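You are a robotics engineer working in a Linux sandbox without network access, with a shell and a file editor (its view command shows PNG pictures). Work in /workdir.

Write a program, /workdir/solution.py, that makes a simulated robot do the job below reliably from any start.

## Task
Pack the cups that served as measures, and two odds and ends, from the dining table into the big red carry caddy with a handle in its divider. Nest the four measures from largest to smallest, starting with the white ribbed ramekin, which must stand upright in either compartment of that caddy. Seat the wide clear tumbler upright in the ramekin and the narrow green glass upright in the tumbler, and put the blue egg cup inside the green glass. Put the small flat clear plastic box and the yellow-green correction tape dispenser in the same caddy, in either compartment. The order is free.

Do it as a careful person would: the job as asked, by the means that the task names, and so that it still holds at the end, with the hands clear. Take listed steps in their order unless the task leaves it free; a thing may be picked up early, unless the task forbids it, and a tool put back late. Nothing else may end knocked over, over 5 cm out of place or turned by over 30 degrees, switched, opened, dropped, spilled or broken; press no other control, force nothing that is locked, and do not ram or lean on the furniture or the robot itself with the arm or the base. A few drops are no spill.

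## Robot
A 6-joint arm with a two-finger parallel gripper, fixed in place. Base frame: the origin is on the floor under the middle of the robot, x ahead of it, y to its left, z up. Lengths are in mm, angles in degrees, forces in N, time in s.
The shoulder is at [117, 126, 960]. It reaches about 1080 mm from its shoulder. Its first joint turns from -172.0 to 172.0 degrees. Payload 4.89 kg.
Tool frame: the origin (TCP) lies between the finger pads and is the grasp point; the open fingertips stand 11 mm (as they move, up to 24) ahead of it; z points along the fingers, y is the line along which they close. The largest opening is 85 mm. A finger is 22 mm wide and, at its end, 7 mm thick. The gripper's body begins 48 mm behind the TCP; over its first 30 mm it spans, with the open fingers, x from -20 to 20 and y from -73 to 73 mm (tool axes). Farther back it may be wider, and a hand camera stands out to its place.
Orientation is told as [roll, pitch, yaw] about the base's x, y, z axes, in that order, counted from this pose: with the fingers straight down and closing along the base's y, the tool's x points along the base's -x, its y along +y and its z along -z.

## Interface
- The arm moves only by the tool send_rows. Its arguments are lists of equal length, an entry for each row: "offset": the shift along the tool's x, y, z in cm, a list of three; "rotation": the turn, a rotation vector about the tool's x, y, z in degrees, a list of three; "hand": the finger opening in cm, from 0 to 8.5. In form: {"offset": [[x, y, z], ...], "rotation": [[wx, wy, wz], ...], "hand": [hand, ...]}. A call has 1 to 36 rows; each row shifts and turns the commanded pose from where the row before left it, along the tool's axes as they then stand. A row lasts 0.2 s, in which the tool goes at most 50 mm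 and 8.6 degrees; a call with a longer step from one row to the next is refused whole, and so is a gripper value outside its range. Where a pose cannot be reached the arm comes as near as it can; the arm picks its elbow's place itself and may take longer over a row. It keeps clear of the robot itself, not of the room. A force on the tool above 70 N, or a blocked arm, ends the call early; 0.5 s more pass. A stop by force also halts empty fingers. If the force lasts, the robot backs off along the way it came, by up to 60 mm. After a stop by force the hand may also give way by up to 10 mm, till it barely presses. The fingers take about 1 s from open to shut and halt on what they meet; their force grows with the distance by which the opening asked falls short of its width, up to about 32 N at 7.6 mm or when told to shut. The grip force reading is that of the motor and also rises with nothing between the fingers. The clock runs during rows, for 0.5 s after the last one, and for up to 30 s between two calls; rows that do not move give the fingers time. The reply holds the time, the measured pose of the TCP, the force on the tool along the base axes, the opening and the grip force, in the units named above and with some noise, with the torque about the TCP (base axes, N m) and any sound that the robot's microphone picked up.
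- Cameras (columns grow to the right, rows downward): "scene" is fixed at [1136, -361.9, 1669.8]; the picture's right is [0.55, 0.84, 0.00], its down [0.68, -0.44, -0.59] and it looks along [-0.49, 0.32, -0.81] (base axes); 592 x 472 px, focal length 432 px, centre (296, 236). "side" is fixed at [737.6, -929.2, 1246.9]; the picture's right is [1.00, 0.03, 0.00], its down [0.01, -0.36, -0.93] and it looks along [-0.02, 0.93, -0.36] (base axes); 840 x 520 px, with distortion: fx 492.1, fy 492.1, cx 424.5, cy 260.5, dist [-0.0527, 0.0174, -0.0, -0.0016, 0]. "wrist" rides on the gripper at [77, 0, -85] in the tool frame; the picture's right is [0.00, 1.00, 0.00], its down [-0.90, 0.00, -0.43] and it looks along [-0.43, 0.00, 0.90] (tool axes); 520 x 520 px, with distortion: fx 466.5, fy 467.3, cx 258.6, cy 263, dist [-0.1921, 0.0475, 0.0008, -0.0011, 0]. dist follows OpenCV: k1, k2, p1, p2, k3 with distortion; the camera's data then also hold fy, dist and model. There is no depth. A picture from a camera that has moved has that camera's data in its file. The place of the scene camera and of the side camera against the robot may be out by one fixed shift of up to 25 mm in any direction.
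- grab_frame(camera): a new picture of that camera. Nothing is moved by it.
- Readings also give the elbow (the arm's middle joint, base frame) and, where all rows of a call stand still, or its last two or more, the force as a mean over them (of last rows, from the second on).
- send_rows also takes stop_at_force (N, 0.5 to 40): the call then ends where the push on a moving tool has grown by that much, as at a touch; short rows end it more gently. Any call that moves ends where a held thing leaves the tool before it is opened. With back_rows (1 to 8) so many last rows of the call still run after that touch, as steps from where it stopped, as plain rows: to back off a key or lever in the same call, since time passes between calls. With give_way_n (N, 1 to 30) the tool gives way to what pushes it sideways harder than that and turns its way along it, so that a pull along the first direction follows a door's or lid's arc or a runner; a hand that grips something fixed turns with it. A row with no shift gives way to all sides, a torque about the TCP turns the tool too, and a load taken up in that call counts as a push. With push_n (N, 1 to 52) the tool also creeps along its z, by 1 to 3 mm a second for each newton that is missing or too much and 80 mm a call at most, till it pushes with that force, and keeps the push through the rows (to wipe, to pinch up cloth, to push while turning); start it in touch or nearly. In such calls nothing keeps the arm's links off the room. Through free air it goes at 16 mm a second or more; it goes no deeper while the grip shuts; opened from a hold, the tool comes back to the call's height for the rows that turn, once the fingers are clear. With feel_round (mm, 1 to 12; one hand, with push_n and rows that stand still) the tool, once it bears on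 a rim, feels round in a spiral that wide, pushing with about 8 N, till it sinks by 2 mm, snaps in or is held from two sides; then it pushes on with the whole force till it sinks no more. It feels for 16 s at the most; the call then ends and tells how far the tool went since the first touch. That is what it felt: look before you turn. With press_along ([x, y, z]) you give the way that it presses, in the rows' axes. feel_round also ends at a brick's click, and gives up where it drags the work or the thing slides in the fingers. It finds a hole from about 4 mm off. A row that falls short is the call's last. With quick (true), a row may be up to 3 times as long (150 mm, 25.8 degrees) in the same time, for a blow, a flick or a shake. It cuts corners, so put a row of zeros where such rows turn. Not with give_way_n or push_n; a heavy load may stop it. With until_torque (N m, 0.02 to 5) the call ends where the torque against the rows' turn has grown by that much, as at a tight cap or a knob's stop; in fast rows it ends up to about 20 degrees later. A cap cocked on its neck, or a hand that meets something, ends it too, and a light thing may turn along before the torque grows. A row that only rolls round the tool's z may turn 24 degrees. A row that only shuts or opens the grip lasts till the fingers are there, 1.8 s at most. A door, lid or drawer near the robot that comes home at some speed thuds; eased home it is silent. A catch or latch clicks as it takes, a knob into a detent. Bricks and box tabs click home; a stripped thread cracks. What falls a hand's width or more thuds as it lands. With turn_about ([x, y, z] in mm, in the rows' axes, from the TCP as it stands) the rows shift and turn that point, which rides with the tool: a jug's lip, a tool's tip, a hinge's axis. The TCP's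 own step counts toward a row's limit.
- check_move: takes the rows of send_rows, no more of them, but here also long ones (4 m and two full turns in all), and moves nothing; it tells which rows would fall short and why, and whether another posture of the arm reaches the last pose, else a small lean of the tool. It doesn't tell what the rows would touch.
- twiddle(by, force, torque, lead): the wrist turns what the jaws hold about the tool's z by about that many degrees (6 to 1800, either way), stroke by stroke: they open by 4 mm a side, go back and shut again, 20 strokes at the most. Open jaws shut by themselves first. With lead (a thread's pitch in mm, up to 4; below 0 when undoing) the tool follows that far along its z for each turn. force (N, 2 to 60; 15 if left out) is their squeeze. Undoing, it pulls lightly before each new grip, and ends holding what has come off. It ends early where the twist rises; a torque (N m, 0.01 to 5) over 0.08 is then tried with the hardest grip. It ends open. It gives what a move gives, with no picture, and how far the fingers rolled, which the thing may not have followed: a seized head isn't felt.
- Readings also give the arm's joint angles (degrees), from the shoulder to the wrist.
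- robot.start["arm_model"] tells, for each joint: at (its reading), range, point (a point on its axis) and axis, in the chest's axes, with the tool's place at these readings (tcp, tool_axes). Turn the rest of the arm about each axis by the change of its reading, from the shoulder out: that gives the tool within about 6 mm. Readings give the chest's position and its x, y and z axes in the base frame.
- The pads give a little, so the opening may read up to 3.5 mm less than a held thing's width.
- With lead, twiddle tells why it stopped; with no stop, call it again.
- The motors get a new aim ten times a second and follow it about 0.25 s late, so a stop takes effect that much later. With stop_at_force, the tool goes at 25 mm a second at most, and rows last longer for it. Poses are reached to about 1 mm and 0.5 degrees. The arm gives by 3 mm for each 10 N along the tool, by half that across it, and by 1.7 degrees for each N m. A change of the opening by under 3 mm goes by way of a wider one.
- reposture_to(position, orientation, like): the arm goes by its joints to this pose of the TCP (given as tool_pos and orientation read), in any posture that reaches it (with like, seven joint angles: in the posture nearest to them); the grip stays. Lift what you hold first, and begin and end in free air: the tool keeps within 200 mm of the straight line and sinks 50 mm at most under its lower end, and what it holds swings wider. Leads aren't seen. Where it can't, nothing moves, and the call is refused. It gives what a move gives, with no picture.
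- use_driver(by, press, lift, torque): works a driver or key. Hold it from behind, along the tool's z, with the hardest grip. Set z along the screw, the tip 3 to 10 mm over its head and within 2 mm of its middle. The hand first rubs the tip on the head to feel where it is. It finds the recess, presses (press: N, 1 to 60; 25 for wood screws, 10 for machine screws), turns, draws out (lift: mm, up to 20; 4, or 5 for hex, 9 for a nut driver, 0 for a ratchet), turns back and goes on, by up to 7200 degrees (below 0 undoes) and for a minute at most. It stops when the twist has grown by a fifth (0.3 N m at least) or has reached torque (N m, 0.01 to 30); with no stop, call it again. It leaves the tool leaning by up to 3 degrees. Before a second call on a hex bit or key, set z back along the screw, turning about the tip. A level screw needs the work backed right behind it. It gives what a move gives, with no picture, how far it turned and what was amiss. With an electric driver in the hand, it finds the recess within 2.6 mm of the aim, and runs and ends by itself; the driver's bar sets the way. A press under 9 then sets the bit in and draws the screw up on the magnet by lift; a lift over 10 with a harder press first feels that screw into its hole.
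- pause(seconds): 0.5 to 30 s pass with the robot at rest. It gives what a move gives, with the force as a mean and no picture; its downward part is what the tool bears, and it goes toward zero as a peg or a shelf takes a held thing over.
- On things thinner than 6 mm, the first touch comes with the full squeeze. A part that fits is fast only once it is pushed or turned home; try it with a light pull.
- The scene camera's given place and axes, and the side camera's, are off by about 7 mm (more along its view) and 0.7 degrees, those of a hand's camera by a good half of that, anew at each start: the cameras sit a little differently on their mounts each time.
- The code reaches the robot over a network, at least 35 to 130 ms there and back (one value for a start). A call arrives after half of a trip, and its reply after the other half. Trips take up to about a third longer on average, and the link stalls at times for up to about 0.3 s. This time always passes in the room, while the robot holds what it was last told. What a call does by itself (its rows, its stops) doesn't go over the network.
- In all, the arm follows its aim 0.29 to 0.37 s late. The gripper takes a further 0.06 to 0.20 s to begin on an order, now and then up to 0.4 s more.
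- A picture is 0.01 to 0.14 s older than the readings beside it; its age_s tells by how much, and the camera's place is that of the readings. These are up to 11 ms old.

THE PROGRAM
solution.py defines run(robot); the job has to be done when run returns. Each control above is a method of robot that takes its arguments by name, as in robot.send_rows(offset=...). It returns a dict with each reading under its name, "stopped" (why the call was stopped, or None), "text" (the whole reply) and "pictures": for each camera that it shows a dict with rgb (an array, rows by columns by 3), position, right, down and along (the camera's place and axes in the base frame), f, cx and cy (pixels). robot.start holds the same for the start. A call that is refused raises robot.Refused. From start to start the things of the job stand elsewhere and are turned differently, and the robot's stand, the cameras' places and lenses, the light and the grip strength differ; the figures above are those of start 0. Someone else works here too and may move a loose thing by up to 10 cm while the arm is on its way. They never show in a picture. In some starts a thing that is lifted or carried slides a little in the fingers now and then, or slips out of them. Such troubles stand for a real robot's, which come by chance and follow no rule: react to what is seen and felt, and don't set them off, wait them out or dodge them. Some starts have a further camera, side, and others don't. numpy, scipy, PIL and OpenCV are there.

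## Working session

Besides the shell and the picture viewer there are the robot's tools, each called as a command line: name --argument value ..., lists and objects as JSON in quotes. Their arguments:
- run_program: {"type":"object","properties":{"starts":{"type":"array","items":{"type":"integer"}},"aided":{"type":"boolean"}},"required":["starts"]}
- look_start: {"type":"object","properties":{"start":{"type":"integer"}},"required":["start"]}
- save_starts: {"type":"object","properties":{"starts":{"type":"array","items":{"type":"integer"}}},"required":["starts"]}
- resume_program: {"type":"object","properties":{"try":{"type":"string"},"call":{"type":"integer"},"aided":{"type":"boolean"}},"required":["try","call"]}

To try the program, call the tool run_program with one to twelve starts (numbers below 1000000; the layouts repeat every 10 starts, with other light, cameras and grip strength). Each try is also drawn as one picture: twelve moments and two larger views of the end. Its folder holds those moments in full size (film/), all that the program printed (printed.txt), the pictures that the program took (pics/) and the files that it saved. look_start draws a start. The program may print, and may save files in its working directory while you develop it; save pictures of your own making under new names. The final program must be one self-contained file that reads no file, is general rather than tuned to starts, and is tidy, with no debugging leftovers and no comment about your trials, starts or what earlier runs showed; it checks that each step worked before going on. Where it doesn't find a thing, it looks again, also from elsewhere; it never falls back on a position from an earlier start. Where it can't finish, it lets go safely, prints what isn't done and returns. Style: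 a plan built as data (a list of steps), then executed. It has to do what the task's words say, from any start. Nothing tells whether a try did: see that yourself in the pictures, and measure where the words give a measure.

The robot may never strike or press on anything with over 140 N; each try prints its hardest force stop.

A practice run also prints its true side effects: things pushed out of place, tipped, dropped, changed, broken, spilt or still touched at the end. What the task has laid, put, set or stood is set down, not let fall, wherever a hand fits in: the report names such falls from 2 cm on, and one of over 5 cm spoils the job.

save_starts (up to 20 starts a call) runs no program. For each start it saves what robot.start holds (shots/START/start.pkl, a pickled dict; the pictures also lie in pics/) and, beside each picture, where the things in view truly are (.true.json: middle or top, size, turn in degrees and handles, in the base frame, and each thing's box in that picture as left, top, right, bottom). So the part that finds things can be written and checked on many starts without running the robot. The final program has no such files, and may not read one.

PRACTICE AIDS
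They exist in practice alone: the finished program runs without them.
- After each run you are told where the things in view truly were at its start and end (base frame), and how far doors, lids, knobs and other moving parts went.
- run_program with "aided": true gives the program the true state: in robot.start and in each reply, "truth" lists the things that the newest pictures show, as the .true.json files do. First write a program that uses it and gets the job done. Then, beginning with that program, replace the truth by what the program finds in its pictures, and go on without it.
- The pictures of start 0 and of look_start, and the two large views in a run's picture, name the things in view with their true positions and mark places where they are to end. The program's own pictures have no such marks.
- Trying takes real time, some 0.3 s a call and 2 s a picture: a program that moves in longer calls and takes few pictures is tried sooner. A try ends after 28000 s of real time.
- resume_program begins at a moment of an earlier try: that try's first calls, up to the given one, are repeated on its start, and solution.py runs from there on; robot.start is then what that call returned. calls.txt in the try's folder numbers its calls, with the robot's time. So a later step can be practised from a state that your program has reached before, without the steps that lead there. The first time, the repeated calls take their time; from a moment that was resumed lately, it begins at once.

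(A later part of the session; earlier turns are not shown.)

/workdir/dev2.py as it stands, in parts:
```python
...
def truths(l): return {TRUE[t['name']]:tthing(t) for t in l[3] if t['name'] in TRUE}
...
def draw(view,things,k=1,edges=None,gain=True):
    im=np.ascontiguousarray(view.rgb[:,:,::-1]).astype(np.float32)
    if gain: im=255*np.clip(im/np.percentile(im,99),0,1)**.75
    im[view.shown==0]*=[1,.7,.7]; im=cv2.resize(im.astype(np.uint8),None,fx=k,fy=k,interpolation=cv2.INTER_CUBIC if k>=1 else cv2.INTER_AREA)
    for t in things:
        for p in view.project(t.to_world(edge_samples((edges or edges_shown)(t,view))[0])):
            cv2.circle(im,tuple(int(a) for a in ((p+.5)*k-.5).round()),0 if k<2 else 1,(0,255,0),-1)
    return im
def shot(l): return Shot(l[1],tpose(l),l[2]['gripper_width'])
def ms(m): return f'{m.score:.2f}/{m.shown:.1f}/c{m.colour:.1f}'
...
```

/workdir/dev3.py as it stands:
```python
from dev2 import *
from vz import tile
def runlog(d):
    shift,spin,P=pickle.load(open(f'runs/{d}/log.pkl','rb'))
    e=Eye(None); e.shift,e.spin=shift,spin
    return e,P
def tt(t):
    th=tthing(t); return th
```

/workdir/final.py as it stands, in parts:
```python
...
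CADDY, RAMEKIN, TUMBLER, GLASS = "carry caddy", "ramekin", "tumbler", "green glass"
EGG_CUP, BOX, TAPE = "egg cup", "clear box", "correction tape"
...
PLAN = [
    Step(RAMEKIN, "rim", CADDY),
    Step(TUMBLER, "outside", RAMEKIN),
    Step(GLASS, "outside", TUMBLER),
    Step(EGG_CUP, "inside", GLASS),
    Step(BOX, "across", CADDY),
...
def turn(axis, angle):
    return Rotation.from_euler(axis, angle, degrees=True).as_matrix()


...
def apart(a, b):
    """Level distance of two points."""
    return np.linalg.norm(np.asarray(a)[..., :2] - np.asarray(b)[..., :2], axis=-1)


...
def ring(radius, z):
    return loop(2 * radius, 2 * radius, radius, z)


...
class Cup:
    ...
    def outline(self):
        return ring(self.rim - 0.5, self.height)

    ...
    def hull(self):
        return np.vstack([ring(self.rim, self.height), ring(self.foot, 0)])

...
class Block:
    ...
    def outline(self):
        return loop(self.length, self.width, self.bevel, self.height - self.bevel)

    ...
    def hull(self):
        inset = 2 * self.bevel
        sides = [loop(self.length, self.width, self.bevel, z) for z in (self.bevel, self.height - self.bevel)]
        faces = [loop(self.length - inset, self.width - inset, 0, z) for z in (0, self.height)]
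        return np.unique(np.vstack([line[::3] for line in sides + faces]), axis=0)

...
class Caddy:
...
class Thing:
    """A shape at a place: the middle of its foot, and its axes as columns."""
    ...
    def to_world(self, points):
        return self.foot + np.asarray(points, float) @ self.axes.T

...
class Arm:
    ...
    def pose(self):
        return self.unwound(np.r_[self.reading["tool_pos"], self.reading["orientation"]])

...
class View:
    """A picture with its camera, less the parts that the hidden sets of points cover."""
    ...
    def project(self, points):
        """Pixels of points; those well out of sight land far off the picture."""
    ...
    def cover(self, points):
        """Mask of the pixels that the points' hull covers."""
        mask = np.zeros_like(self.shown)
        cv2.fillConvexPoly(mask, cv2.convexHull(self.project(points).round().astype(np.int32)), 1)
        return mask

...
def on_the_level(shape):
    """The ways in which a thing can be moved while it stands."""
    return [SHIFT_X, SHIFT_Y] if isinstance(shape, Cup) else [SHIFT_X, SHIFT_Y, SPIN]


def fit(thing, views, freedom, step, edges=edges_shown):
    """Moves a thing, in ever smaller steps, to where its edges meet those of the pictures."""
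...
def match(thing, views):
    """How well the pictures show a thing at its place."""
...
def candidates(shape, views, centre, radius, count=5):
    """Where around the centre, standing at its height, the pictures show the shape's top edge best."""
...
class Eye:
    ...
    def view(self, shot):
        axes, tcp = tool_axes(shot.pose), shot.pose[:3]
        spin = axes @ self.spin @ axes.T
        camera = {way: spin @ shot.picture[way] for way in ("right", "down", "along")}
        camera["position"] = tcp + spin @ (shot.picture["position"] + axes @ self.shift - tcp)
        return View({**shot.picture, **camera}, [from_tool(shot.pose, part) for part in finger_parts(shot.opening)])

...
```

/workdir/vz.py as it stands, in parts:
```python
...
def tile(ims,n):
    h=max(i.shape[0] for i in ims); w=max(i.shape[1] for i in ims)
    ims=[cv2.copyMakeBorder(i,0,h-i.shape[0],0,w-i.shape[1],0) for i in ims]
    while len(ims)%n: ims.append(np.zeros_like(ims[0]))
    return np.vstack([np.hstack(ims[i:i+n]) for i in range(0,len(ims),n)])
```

```bash
cd /workdir && python3 - <<'E'
from dev3 import *
e,P=runlog('012_start37')
ims=[]
for i in (1,2,3,4):
    l=P[i]; v=View(l[1]) if i==1 else e.view(shot(l)); T=truths(l)
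    C=Thing(Caddy(),np.array([741,100,770.]))
    print(i,ms(match(C,[v])),ms(match(fit(C,[v],on_the_level(C.shape),8),[v])))
    ims.append(draw(v,[C],gain=False))
vs=[e.view(shot(P[i])) for i in (2,3,4)]
for z in (760,770):
  for g in candidates(Caddy(),vs,np.array([800,-10,z]),350): 
    f=fit(g,vs,on_the_level(g.shape),3); print(z,g.foot,g.yaw,f.foot,ms(match(f,vs)))
print(e.shift)
e,P=runlog('012_start32')
for i,l in enumerate(P):
    if 'sight:green' in l[0] and l[2]['time_s']>240 and len(ims)<5:
        v=e.view(shot(l)); ims.append(draw(v,[],gain=False))
e,P=runlog('012_start33')
v=e.view(shot(P[35])); ims.append(draw(v,[truths(P[35])[EGG_CUP]],gain=False))
cv2.imwrite('v/a.png',tile(ims,3))
E
```

```text
1 0.00/1.0/c2.3 0.44/1.0/c2.5
2 0.50/0.6/c2.5 0.61/0.6/c2.5
3 0.44/0.4/c2.5 0.66/0.4/c2.5
4 0.49/0.5/c2.5 0.60/0.5/c2.5
760 [738.49 104.09 760.  ] 0.0 [742.99 102.4  760.  ] 0.57/1.7/c2.5
760 [788.66 154.26 760.  ] 88.8084582452776 [792.59 152.76 760.  ] 0.24/1.9/c2.4
760 [1098.05  116.63  760.  ] 2.8647889756541165 [1096.55  101.63  760.  ] -0.01/1.1/c1.1
760 [734.3  212.79 760.  ] 2.8647889756541165 [741.24 210.73 760.  ] 0.35/1.1/c2.4
760 [784.48 262.96 760.  ] 91.67324722093173 [790.29 261.09 760.  ] 0.25/1.3/c2.3
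770 [734.3  104.09 770.  ] 0.0 [737.87  99.59 770.  ] 0.63/1.6/c2.5
770 [784.48 154.26 770.  ] 88.8084582452776 [786.91 149.94 770.  ] 0.24/1.8/c2.4
770 [ 767.75 -155.13  770.  ] 0.0 [ 773.38 -154.38  770.  ] 0.26/1.7/c0.5
770 [1093.87  108.27  770.  ] 0.0 [1091.99  106.58  770.  ] -0.05/1.0/c1.1
770 [730.12 208.61 770.  ] 2.8647889756541165 [735.   211.98 770.  ] 0.34/1.0/c2.4
[-5.33  1.57  5.09]
```

View /workdir/v/a.png

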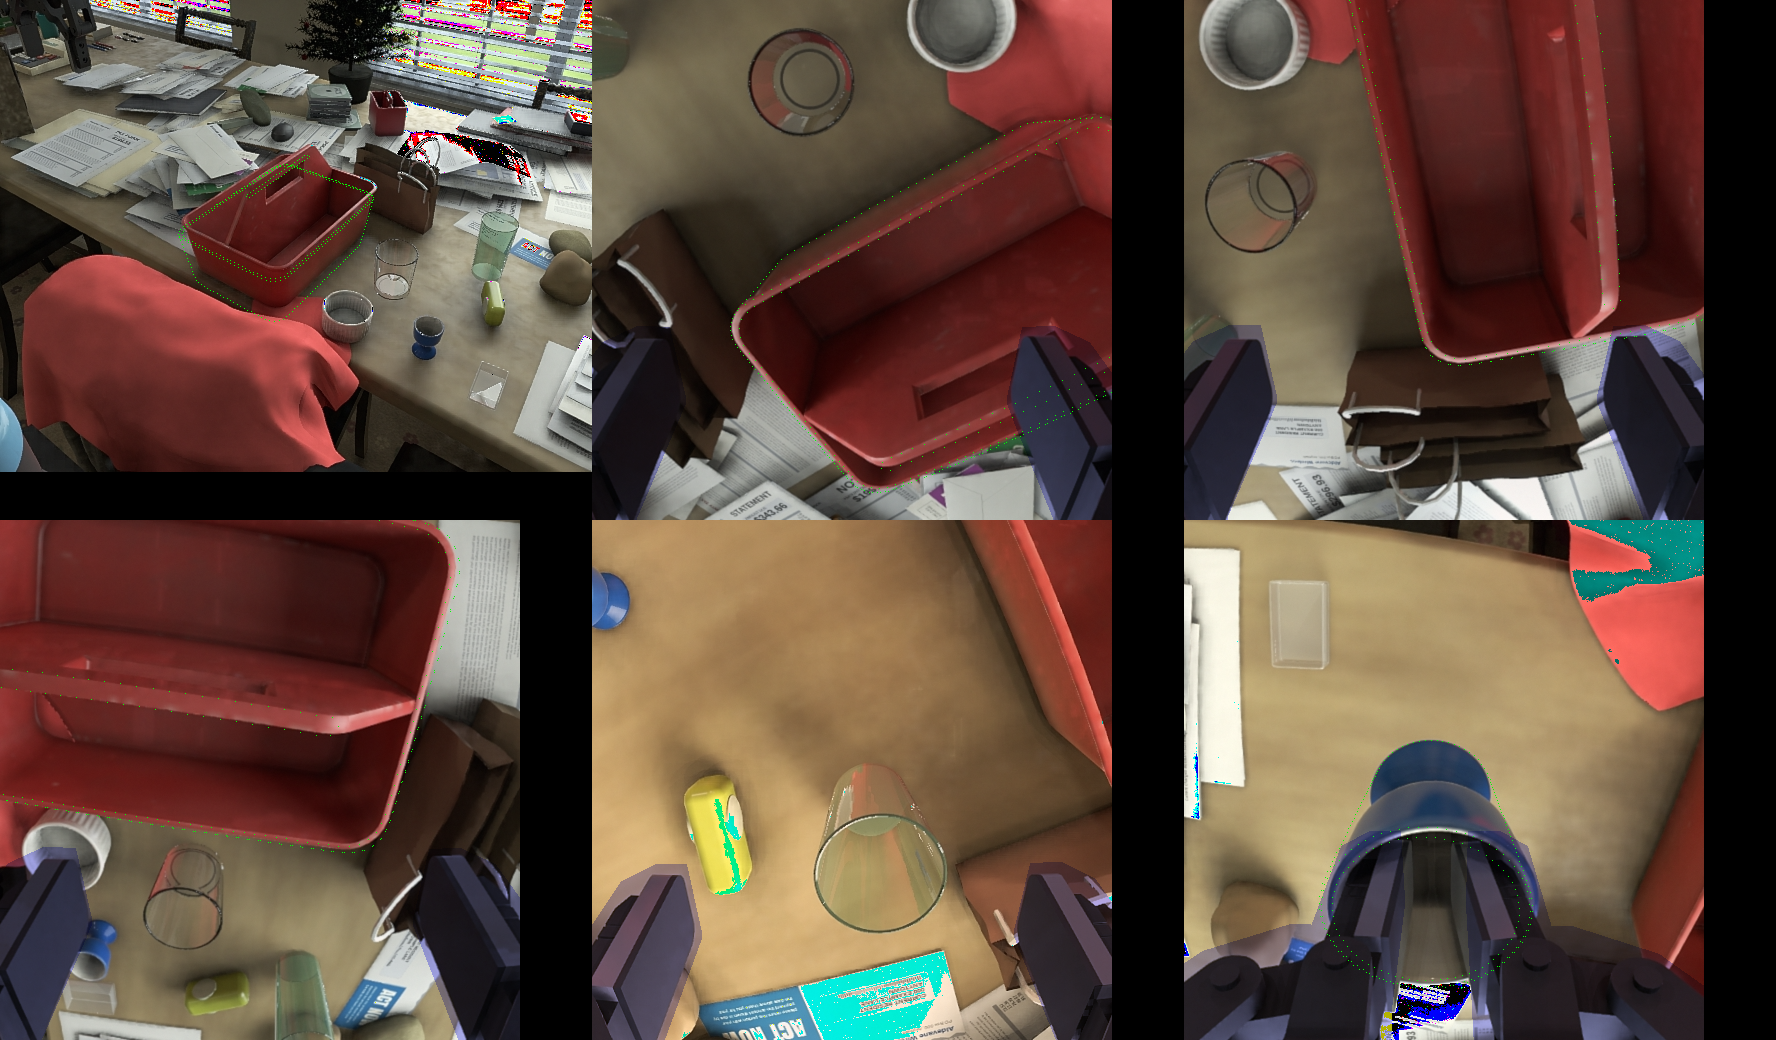

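```bash
cd /workdir && cat > t_stat.py <<'E'
from dev3 import *
import collections
S=collections.defaultdict(list)
HOST={s.name:s.into for s in PLAN}
for d in sys.argv[1:]:
    d=os.path.basename(d); e,P=runlog(d); last={}
    for i,l in enumerate(P):
        last.update(truths(l))
        if 'put:' in l[0]:
            n=l[0].split('/')[0].split(':')[1]; v=e.view(shot(l)); H=last[HOST[n]]
            if HOST[n]==CADDY: H=Thing(H.shape,np.r_[H.foot[:2],770],H.axes)
            if l[2]['tool_pos'][2]<880: continue
            g=replace(H,foot=H.foot+[1,-1,0]); f=fit(g,[v],on_the_level(H.shape),1); m=match(f,[v])
            bad=max(match(fit(replace(H,foot=H.foot+turn('z',a)[:,0]*r),[v],on_the_level(H.shape),1),[v]).score for a in (0,60,120,180,240,300) for r in(25,60))
            S[n].append(f'{m.score:.2f}/{m.shown:.1f} e{apart(f.foot,H.foot):.1f} f{bad:.2f}')
for n,r in S.items(): print(n,'|'.join(r))
E
sed -i '1a import os' dev3.py; python3 t_stat.py runs/011_start0 runs/012_start3[1-689]
for n in ramekin tumbler "green glass" "egg cup" "clear box" "correction tape"; do echo "== $n"; grep -h -B1 "sight $n True" runs/01[12]_*/log.txt | grep match | awk '{printf "%s ", $3}'; echo; done
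```

```text
ramekin 0.22/0.2 e2.1 f0.17|0.15/0.1 e3.8 f0.21|0.17/0.1 e0.9 f0.15|0.12/0.1 e1.7 f0.17|0.22/0.2 e0.0 f0.18|0.26/0.2 e1.5 f0.26|0.18/0.2 e0.6 f0.15|0.21/0.2 e1.0 f0.17|0.00/0.1 e0.4 f0.14
tumbler 0.53/1.0 e1.1 f0.43|0.59/1.0 e0.4 f0.50|0.42/1.0 e0.2 f0.35|0.44/1.0 e0.8 f0.48|0.41/1.0 e0.2 f0.34|0.50/1.0 e0.8 f0.46|0.48/1.0 e0.2 f0.41|0.42/1.0 e1.8 f0.36|0.46/1.0 e2.3 f0.35|0.50/1.0 e1.4 f0.34|0.47/1.0 e1.0 f0.34
green glass 0.48/1.0 e0.9 f0.12|0.43/1.0 e1.1 f0.14|0.45/1.0 e2.0 f0.26|0.44/1.0 e1.1 f0.19|0.33/1.0 e1.7 f0.19|0.42/1.0 e0.9 f0.22|0.25/1.0 e4.8 f0.12|0.41/1.0 e1.0 f0.10
egg cup 0.42/1.0 e1.8 f0.22|0.46/1.0 e1.1 f0.11|0.50/1.0 e1.5 f0.16|0.48/1.0 e1.8 f0.12|0.53/1.0 e0.8 f0.20|0.59/1.0 e1.0 f0.10|0.48/1.0 e1.8 f0.23|0.52/1.0 e0.4 f0.19|0.44/1.0 e0.0 f0.20|0.55/1.0 e2.1 f0.23|0.42/1.0 e0.5 f0.19
clear box 0.27/0.2 e1.2 f0.19|0.38/0.3 e0.8 f0.26|0.14/0.2 e0.7 f0.18|0.41/0.2 e1.3 f0.18|0.39/0.2 e1.5 f0.28|0.38/0.2 e2.5 f0.17|0.30/0.2 e1.2 f0.19|0.38/0.3 e2.5 f0.16|0.30/0.2 e1.4 f0.16
correction tape 0.11/0.2 e4.0 f0.21|0.04/0.2 e0.4 f0.22|0.12/0.2 e1.1 f0.16|0.00/0.2 e0.7 f0.14|0.00/0.2 e2.5 f0.19|0.04/0.2 e2.2 f0.15|0.00/0.2 e2.7 f0.23|0.00/0.2 e4.0 f0.21|0.00/0.2 e2.7 f0.28|-0.00/0.2 e5.2 f0.21|0.00/0.2 e1.3 f0.23|0.00/0.2 e3.5 f0.18|0.00/0.1 e1.6 f0.12|0.06/0.2 e2.2 f0.18|0.00/0.2 e3.6 f0.22|0.00/0.2 e1.5 f0.20
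== ramekin
0.77/2.0/c3.2 0.78/2.0/c2.6 0.79/2.0/c3.1 0.80/2.0/c1.6 0.77/2.0/c1.8 0.79/2.0/c0.7 0.80/2.0/c3.2 0.80/2.0/c2.1 0.82/2.0/c3.2 0.81/2.0/c2.1 0.78/2.0/c3.2 0.75/2.0/c2.5 0.81/2.0/c3.2 0.82/2.0/c2.0 0.81/2.0/c3.2 0.82/2.0/c2.9 0.75/2.0/c3.2 0.75/2.0/c2.1 
== tumbler
0.80/2.0/c2.0 0.68/2.0/c2.0 0.79/2.0/c2.0 0.73/2.0/c2.0 0.79/2.0/c2.0 0.81/2.0/c2.0 0.68/2.0/c2.0 0.69/2.0/c2.0 0.78/2.0/c2.0 0.69/2.0/c2.0 0.78/2.0/c2.0 0.68/2.0/c2.0 0.71/2.0/c2.0 0.62/2.0/c2.0 0.77/2.0/c2.0 0.77/2.0/c2.0 0.69/2.0/c2.0 0.78/2.0/c2.0 0.77/2.0/c2.0 0.69/2.0/c2.0 0.74/2.0/c2.0 0.64/2.0/c2.0 
== green glass
0.75/1.8/c3.0 0.71/2.0/c2.3 0.77/2.0/c3.6 0.76/2.0/c2.1 0.75/1.8/c3.4 0.70/2.0/c4.2 0.70/2.0/c4.2 0.72/2.0/c2.4 0.78/2.0/c3.2 0.71/2.0/c1.9 0.69/2.0/c4.6 0.74/2.0/c4.2 0.67/2.0/c2.8 0.64/2.0/c4.1 0.69/2.0/c2.3 0.80/2.0/c3.2 0.73/2.0/c2.1 0.73/2.0/c3.8 0.69/2.0/c2.7 
== egg cup
0.83/2.0/c3.8 0.82/2.0/c3.9 0.82/2.0/c3.9 0.82/2.0/c3.8 0.58/2.0/c0.6 0.55/2.0/c0.5 0.82/2.0/c2.5 0.59/2.0/c0.1 0.58/2.0/c0.1 0.81/2.0/c2.0 0.81/2.0/c2.1 0.57/2.0/c0.0 0.56/2.0/c0.0 0.81/2.0/c1.4 0.60/2.0/c0.0 0.59/2.0/c0.0 0.81/2.0/c3.1 0.55/2.0/c0.2 0.54/2.0/c0.2 0.80/2.0/c2.1 0.50/2.0/c0.0 0.51/2.0/c0.0 0.82/2.0/c3.8 0.59/2.0/c0.7 0.60/2.0/c0.7 0.83/2.0/c2.8 0.56/2.0/c0.2 0.56/2.0/c0.1 
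== clear box
0.77/2.0/c2.0 0.81/2.0/c2.0 0.81/2.0/c2.0 0.75/2.0/c2.0 0.80/2.0/c2.0 0.78/2.0/c2.0 0.74/2.0/c2.0 0.81/2.0/c2.0 0.81/2.0/c2.0 0.80/2.0/c2.0 0.81/2.0/c2.0 0.82/2.0/c2.0 0.77/2.0/c2.0 0.79/2.0/c2.0 0.80/2.0/c2.0 0.75/2.0/c2.0 0.80/2.0/c2.0 0.80/2.0/c2.0 0.71/2.0/c2.0 0.76/2.0/c2.0 0.78/2.0/c2.0 0.74/2.0/c2.0 0.80/2.0/c2.0 0.81/2.0/c2.0 0.79/2.0/c2.0 0.82/2.0/c2.0 0.82/2.0/c2.0 
== correction tape
0.70/2.0/c2.6 0.56/2.0/c1.9 0.57/2.0/c1.8 0.62/2.0/c2.1 0.62/2.0/c1.7 0.60/2.0/c1.7 0.73/2.0/c2.6 0.63/2.0/c1.3 0.61/2.0/c1.3 0.69/2.0/c2.7 0.61/2.0/c1.8 0.62/2.0/c1.8 0.68/2.0/c2.4 0.56/2.0/c1.6 0.57/2.0/c1.6 0.71/1.8/c2.8 0.71/1.8/c2.8 0.69/1.8/c2.8 0.73/2.0/c3.0 0.73/2.0/c3.0 0.74/2.0/c3.1 0.72/2.0/c3.0 0.72/2.0/c3.0 0.72/2.0/c3.0 0.72/2.0/c3.1 0.72/2.0/c3.0 0.75/2.0/c3.0 0.68/2.0/c1.4 0.70/2.0/c2.5 0.54/2.0/c1.8 0.55/2.0/c1.8 0.69/2.0/c2.8 0.53/2.0/c1.8 0.53/2.0/c1.8 0.66/2.0/c2.8 0.68/2.0/c1.7 0.71/2.0/c1.7 
```

```bash
cd /workdir && cat > t_clut.py <<'E'
from dev3 import *
def clutter(views,things,table):
    small=[t for t in things if not isinstance(t.shape,Caddy)]
    centre=np.mean([t.foot for t in small],axis=0)
    steps=np.arange(-400,401,10)
    grid=np.stack(np.meshgrid(steps+centre[0],steps+centre[1],table+np.arange(30,241,15),indexing='ij'),-1)
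    pts=grid.reshape(81,-1,3)
    bare_n=np.zeros(pts.shape[:2]); other_n=bare_n.copy(); masks=[]
    for v in views:
        known=1-v.shown
        for t in things: known|=cv2.dilate(v.cover(t.hull()),np.ones((7,7),np.uint8))
        near=np.zeros_like(known)
        for t in small: near|=v.cover(t.foot+ring(80,0))
        log=np.log(cv2.GaussianBlur(v.rgb,(0,0),1.5)); sel=(near>known)
        if sel.sum()<2000: continue
        d=log-np.median(log[sel],axis=0); br=d.mean(2)
        bare=(np.abs(d-br[...,None]).max(2)<0.1)&(br>-0.6)
        bare=cv2.morphologyEx(bare.astype(np.uint8),cv2.MORPH_OPEN,np.ones((5,5),np.uint8))
        vote=np.where(known,0,np.where(bare,-1,1)).astype(np.float32); masks.append((v,vote))
        got=cv2.remap(vote,v.project(pts),None,cv2.INTER_NEAREST)
        bare_n+=got<0; other_n+=got>0
    occ=((bare_n==0)&(other_n>=2)).reshape(grid.shape[:3])
    return grid,occ,masks
if __name__=='__main__':
  rows=[]
  for d in sys.argv[1:]:
    e,P=runlog(os.path.basename(d)); L=[l for l in P if l[0].startswith('survey') and 'dist' in l[1] and l[1]['rgb'].shape[0]==520]
    T={}
    for l in L[::-1]: T.update(truths(l))
    T[CADDY]=Thing(Caddy(),np.r_[T[CADDY].foot[:2],770],T[CADDY].axes)
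    grid,occ,masks=clutter([e.view(shot(l)) for l in L],list(T.values()),770)
    h=(np.cumprod(occ,axis=2)).sum(2)*15+15; h[~occ[...,0]]=0
    im=cv2.applyColorMap(h.astype(np.uint8),cv2.COLORMAP_JET); im=cv2.resize(im,None,fx=4,fy=4,interpolation=cv2.INTER_NEAREST)
    o=grid[0,0,0,:2]
    for t in T.values():
        q=((t.to_world(t.shape.outline())[:,:2]-o)/10*4+2)[:,::-1].astype(np.int32); cv2.polylines(im,[q],True,(255,255,255))
    ims=[im[::-1,::-1]]
    for v,vote in masks[-4:]:
        a=np.clip(v.rgb[:,:,::-1],0,255).astype(np.uint8); a[vote>0]=a[vote>0]*[.6,.6,.6]+[0,0,100]; a[vote==0]//=3; ims.append(cv2.resize(a,(324,324)))
    rows+=ims+[ims[0]*0]*(5-len(ims))
  cv2.imwrite('v/a.png',tile(rows,5))
E
python3 t_clut.py runs/012_start3[2358]
```

```text
(no output)
```

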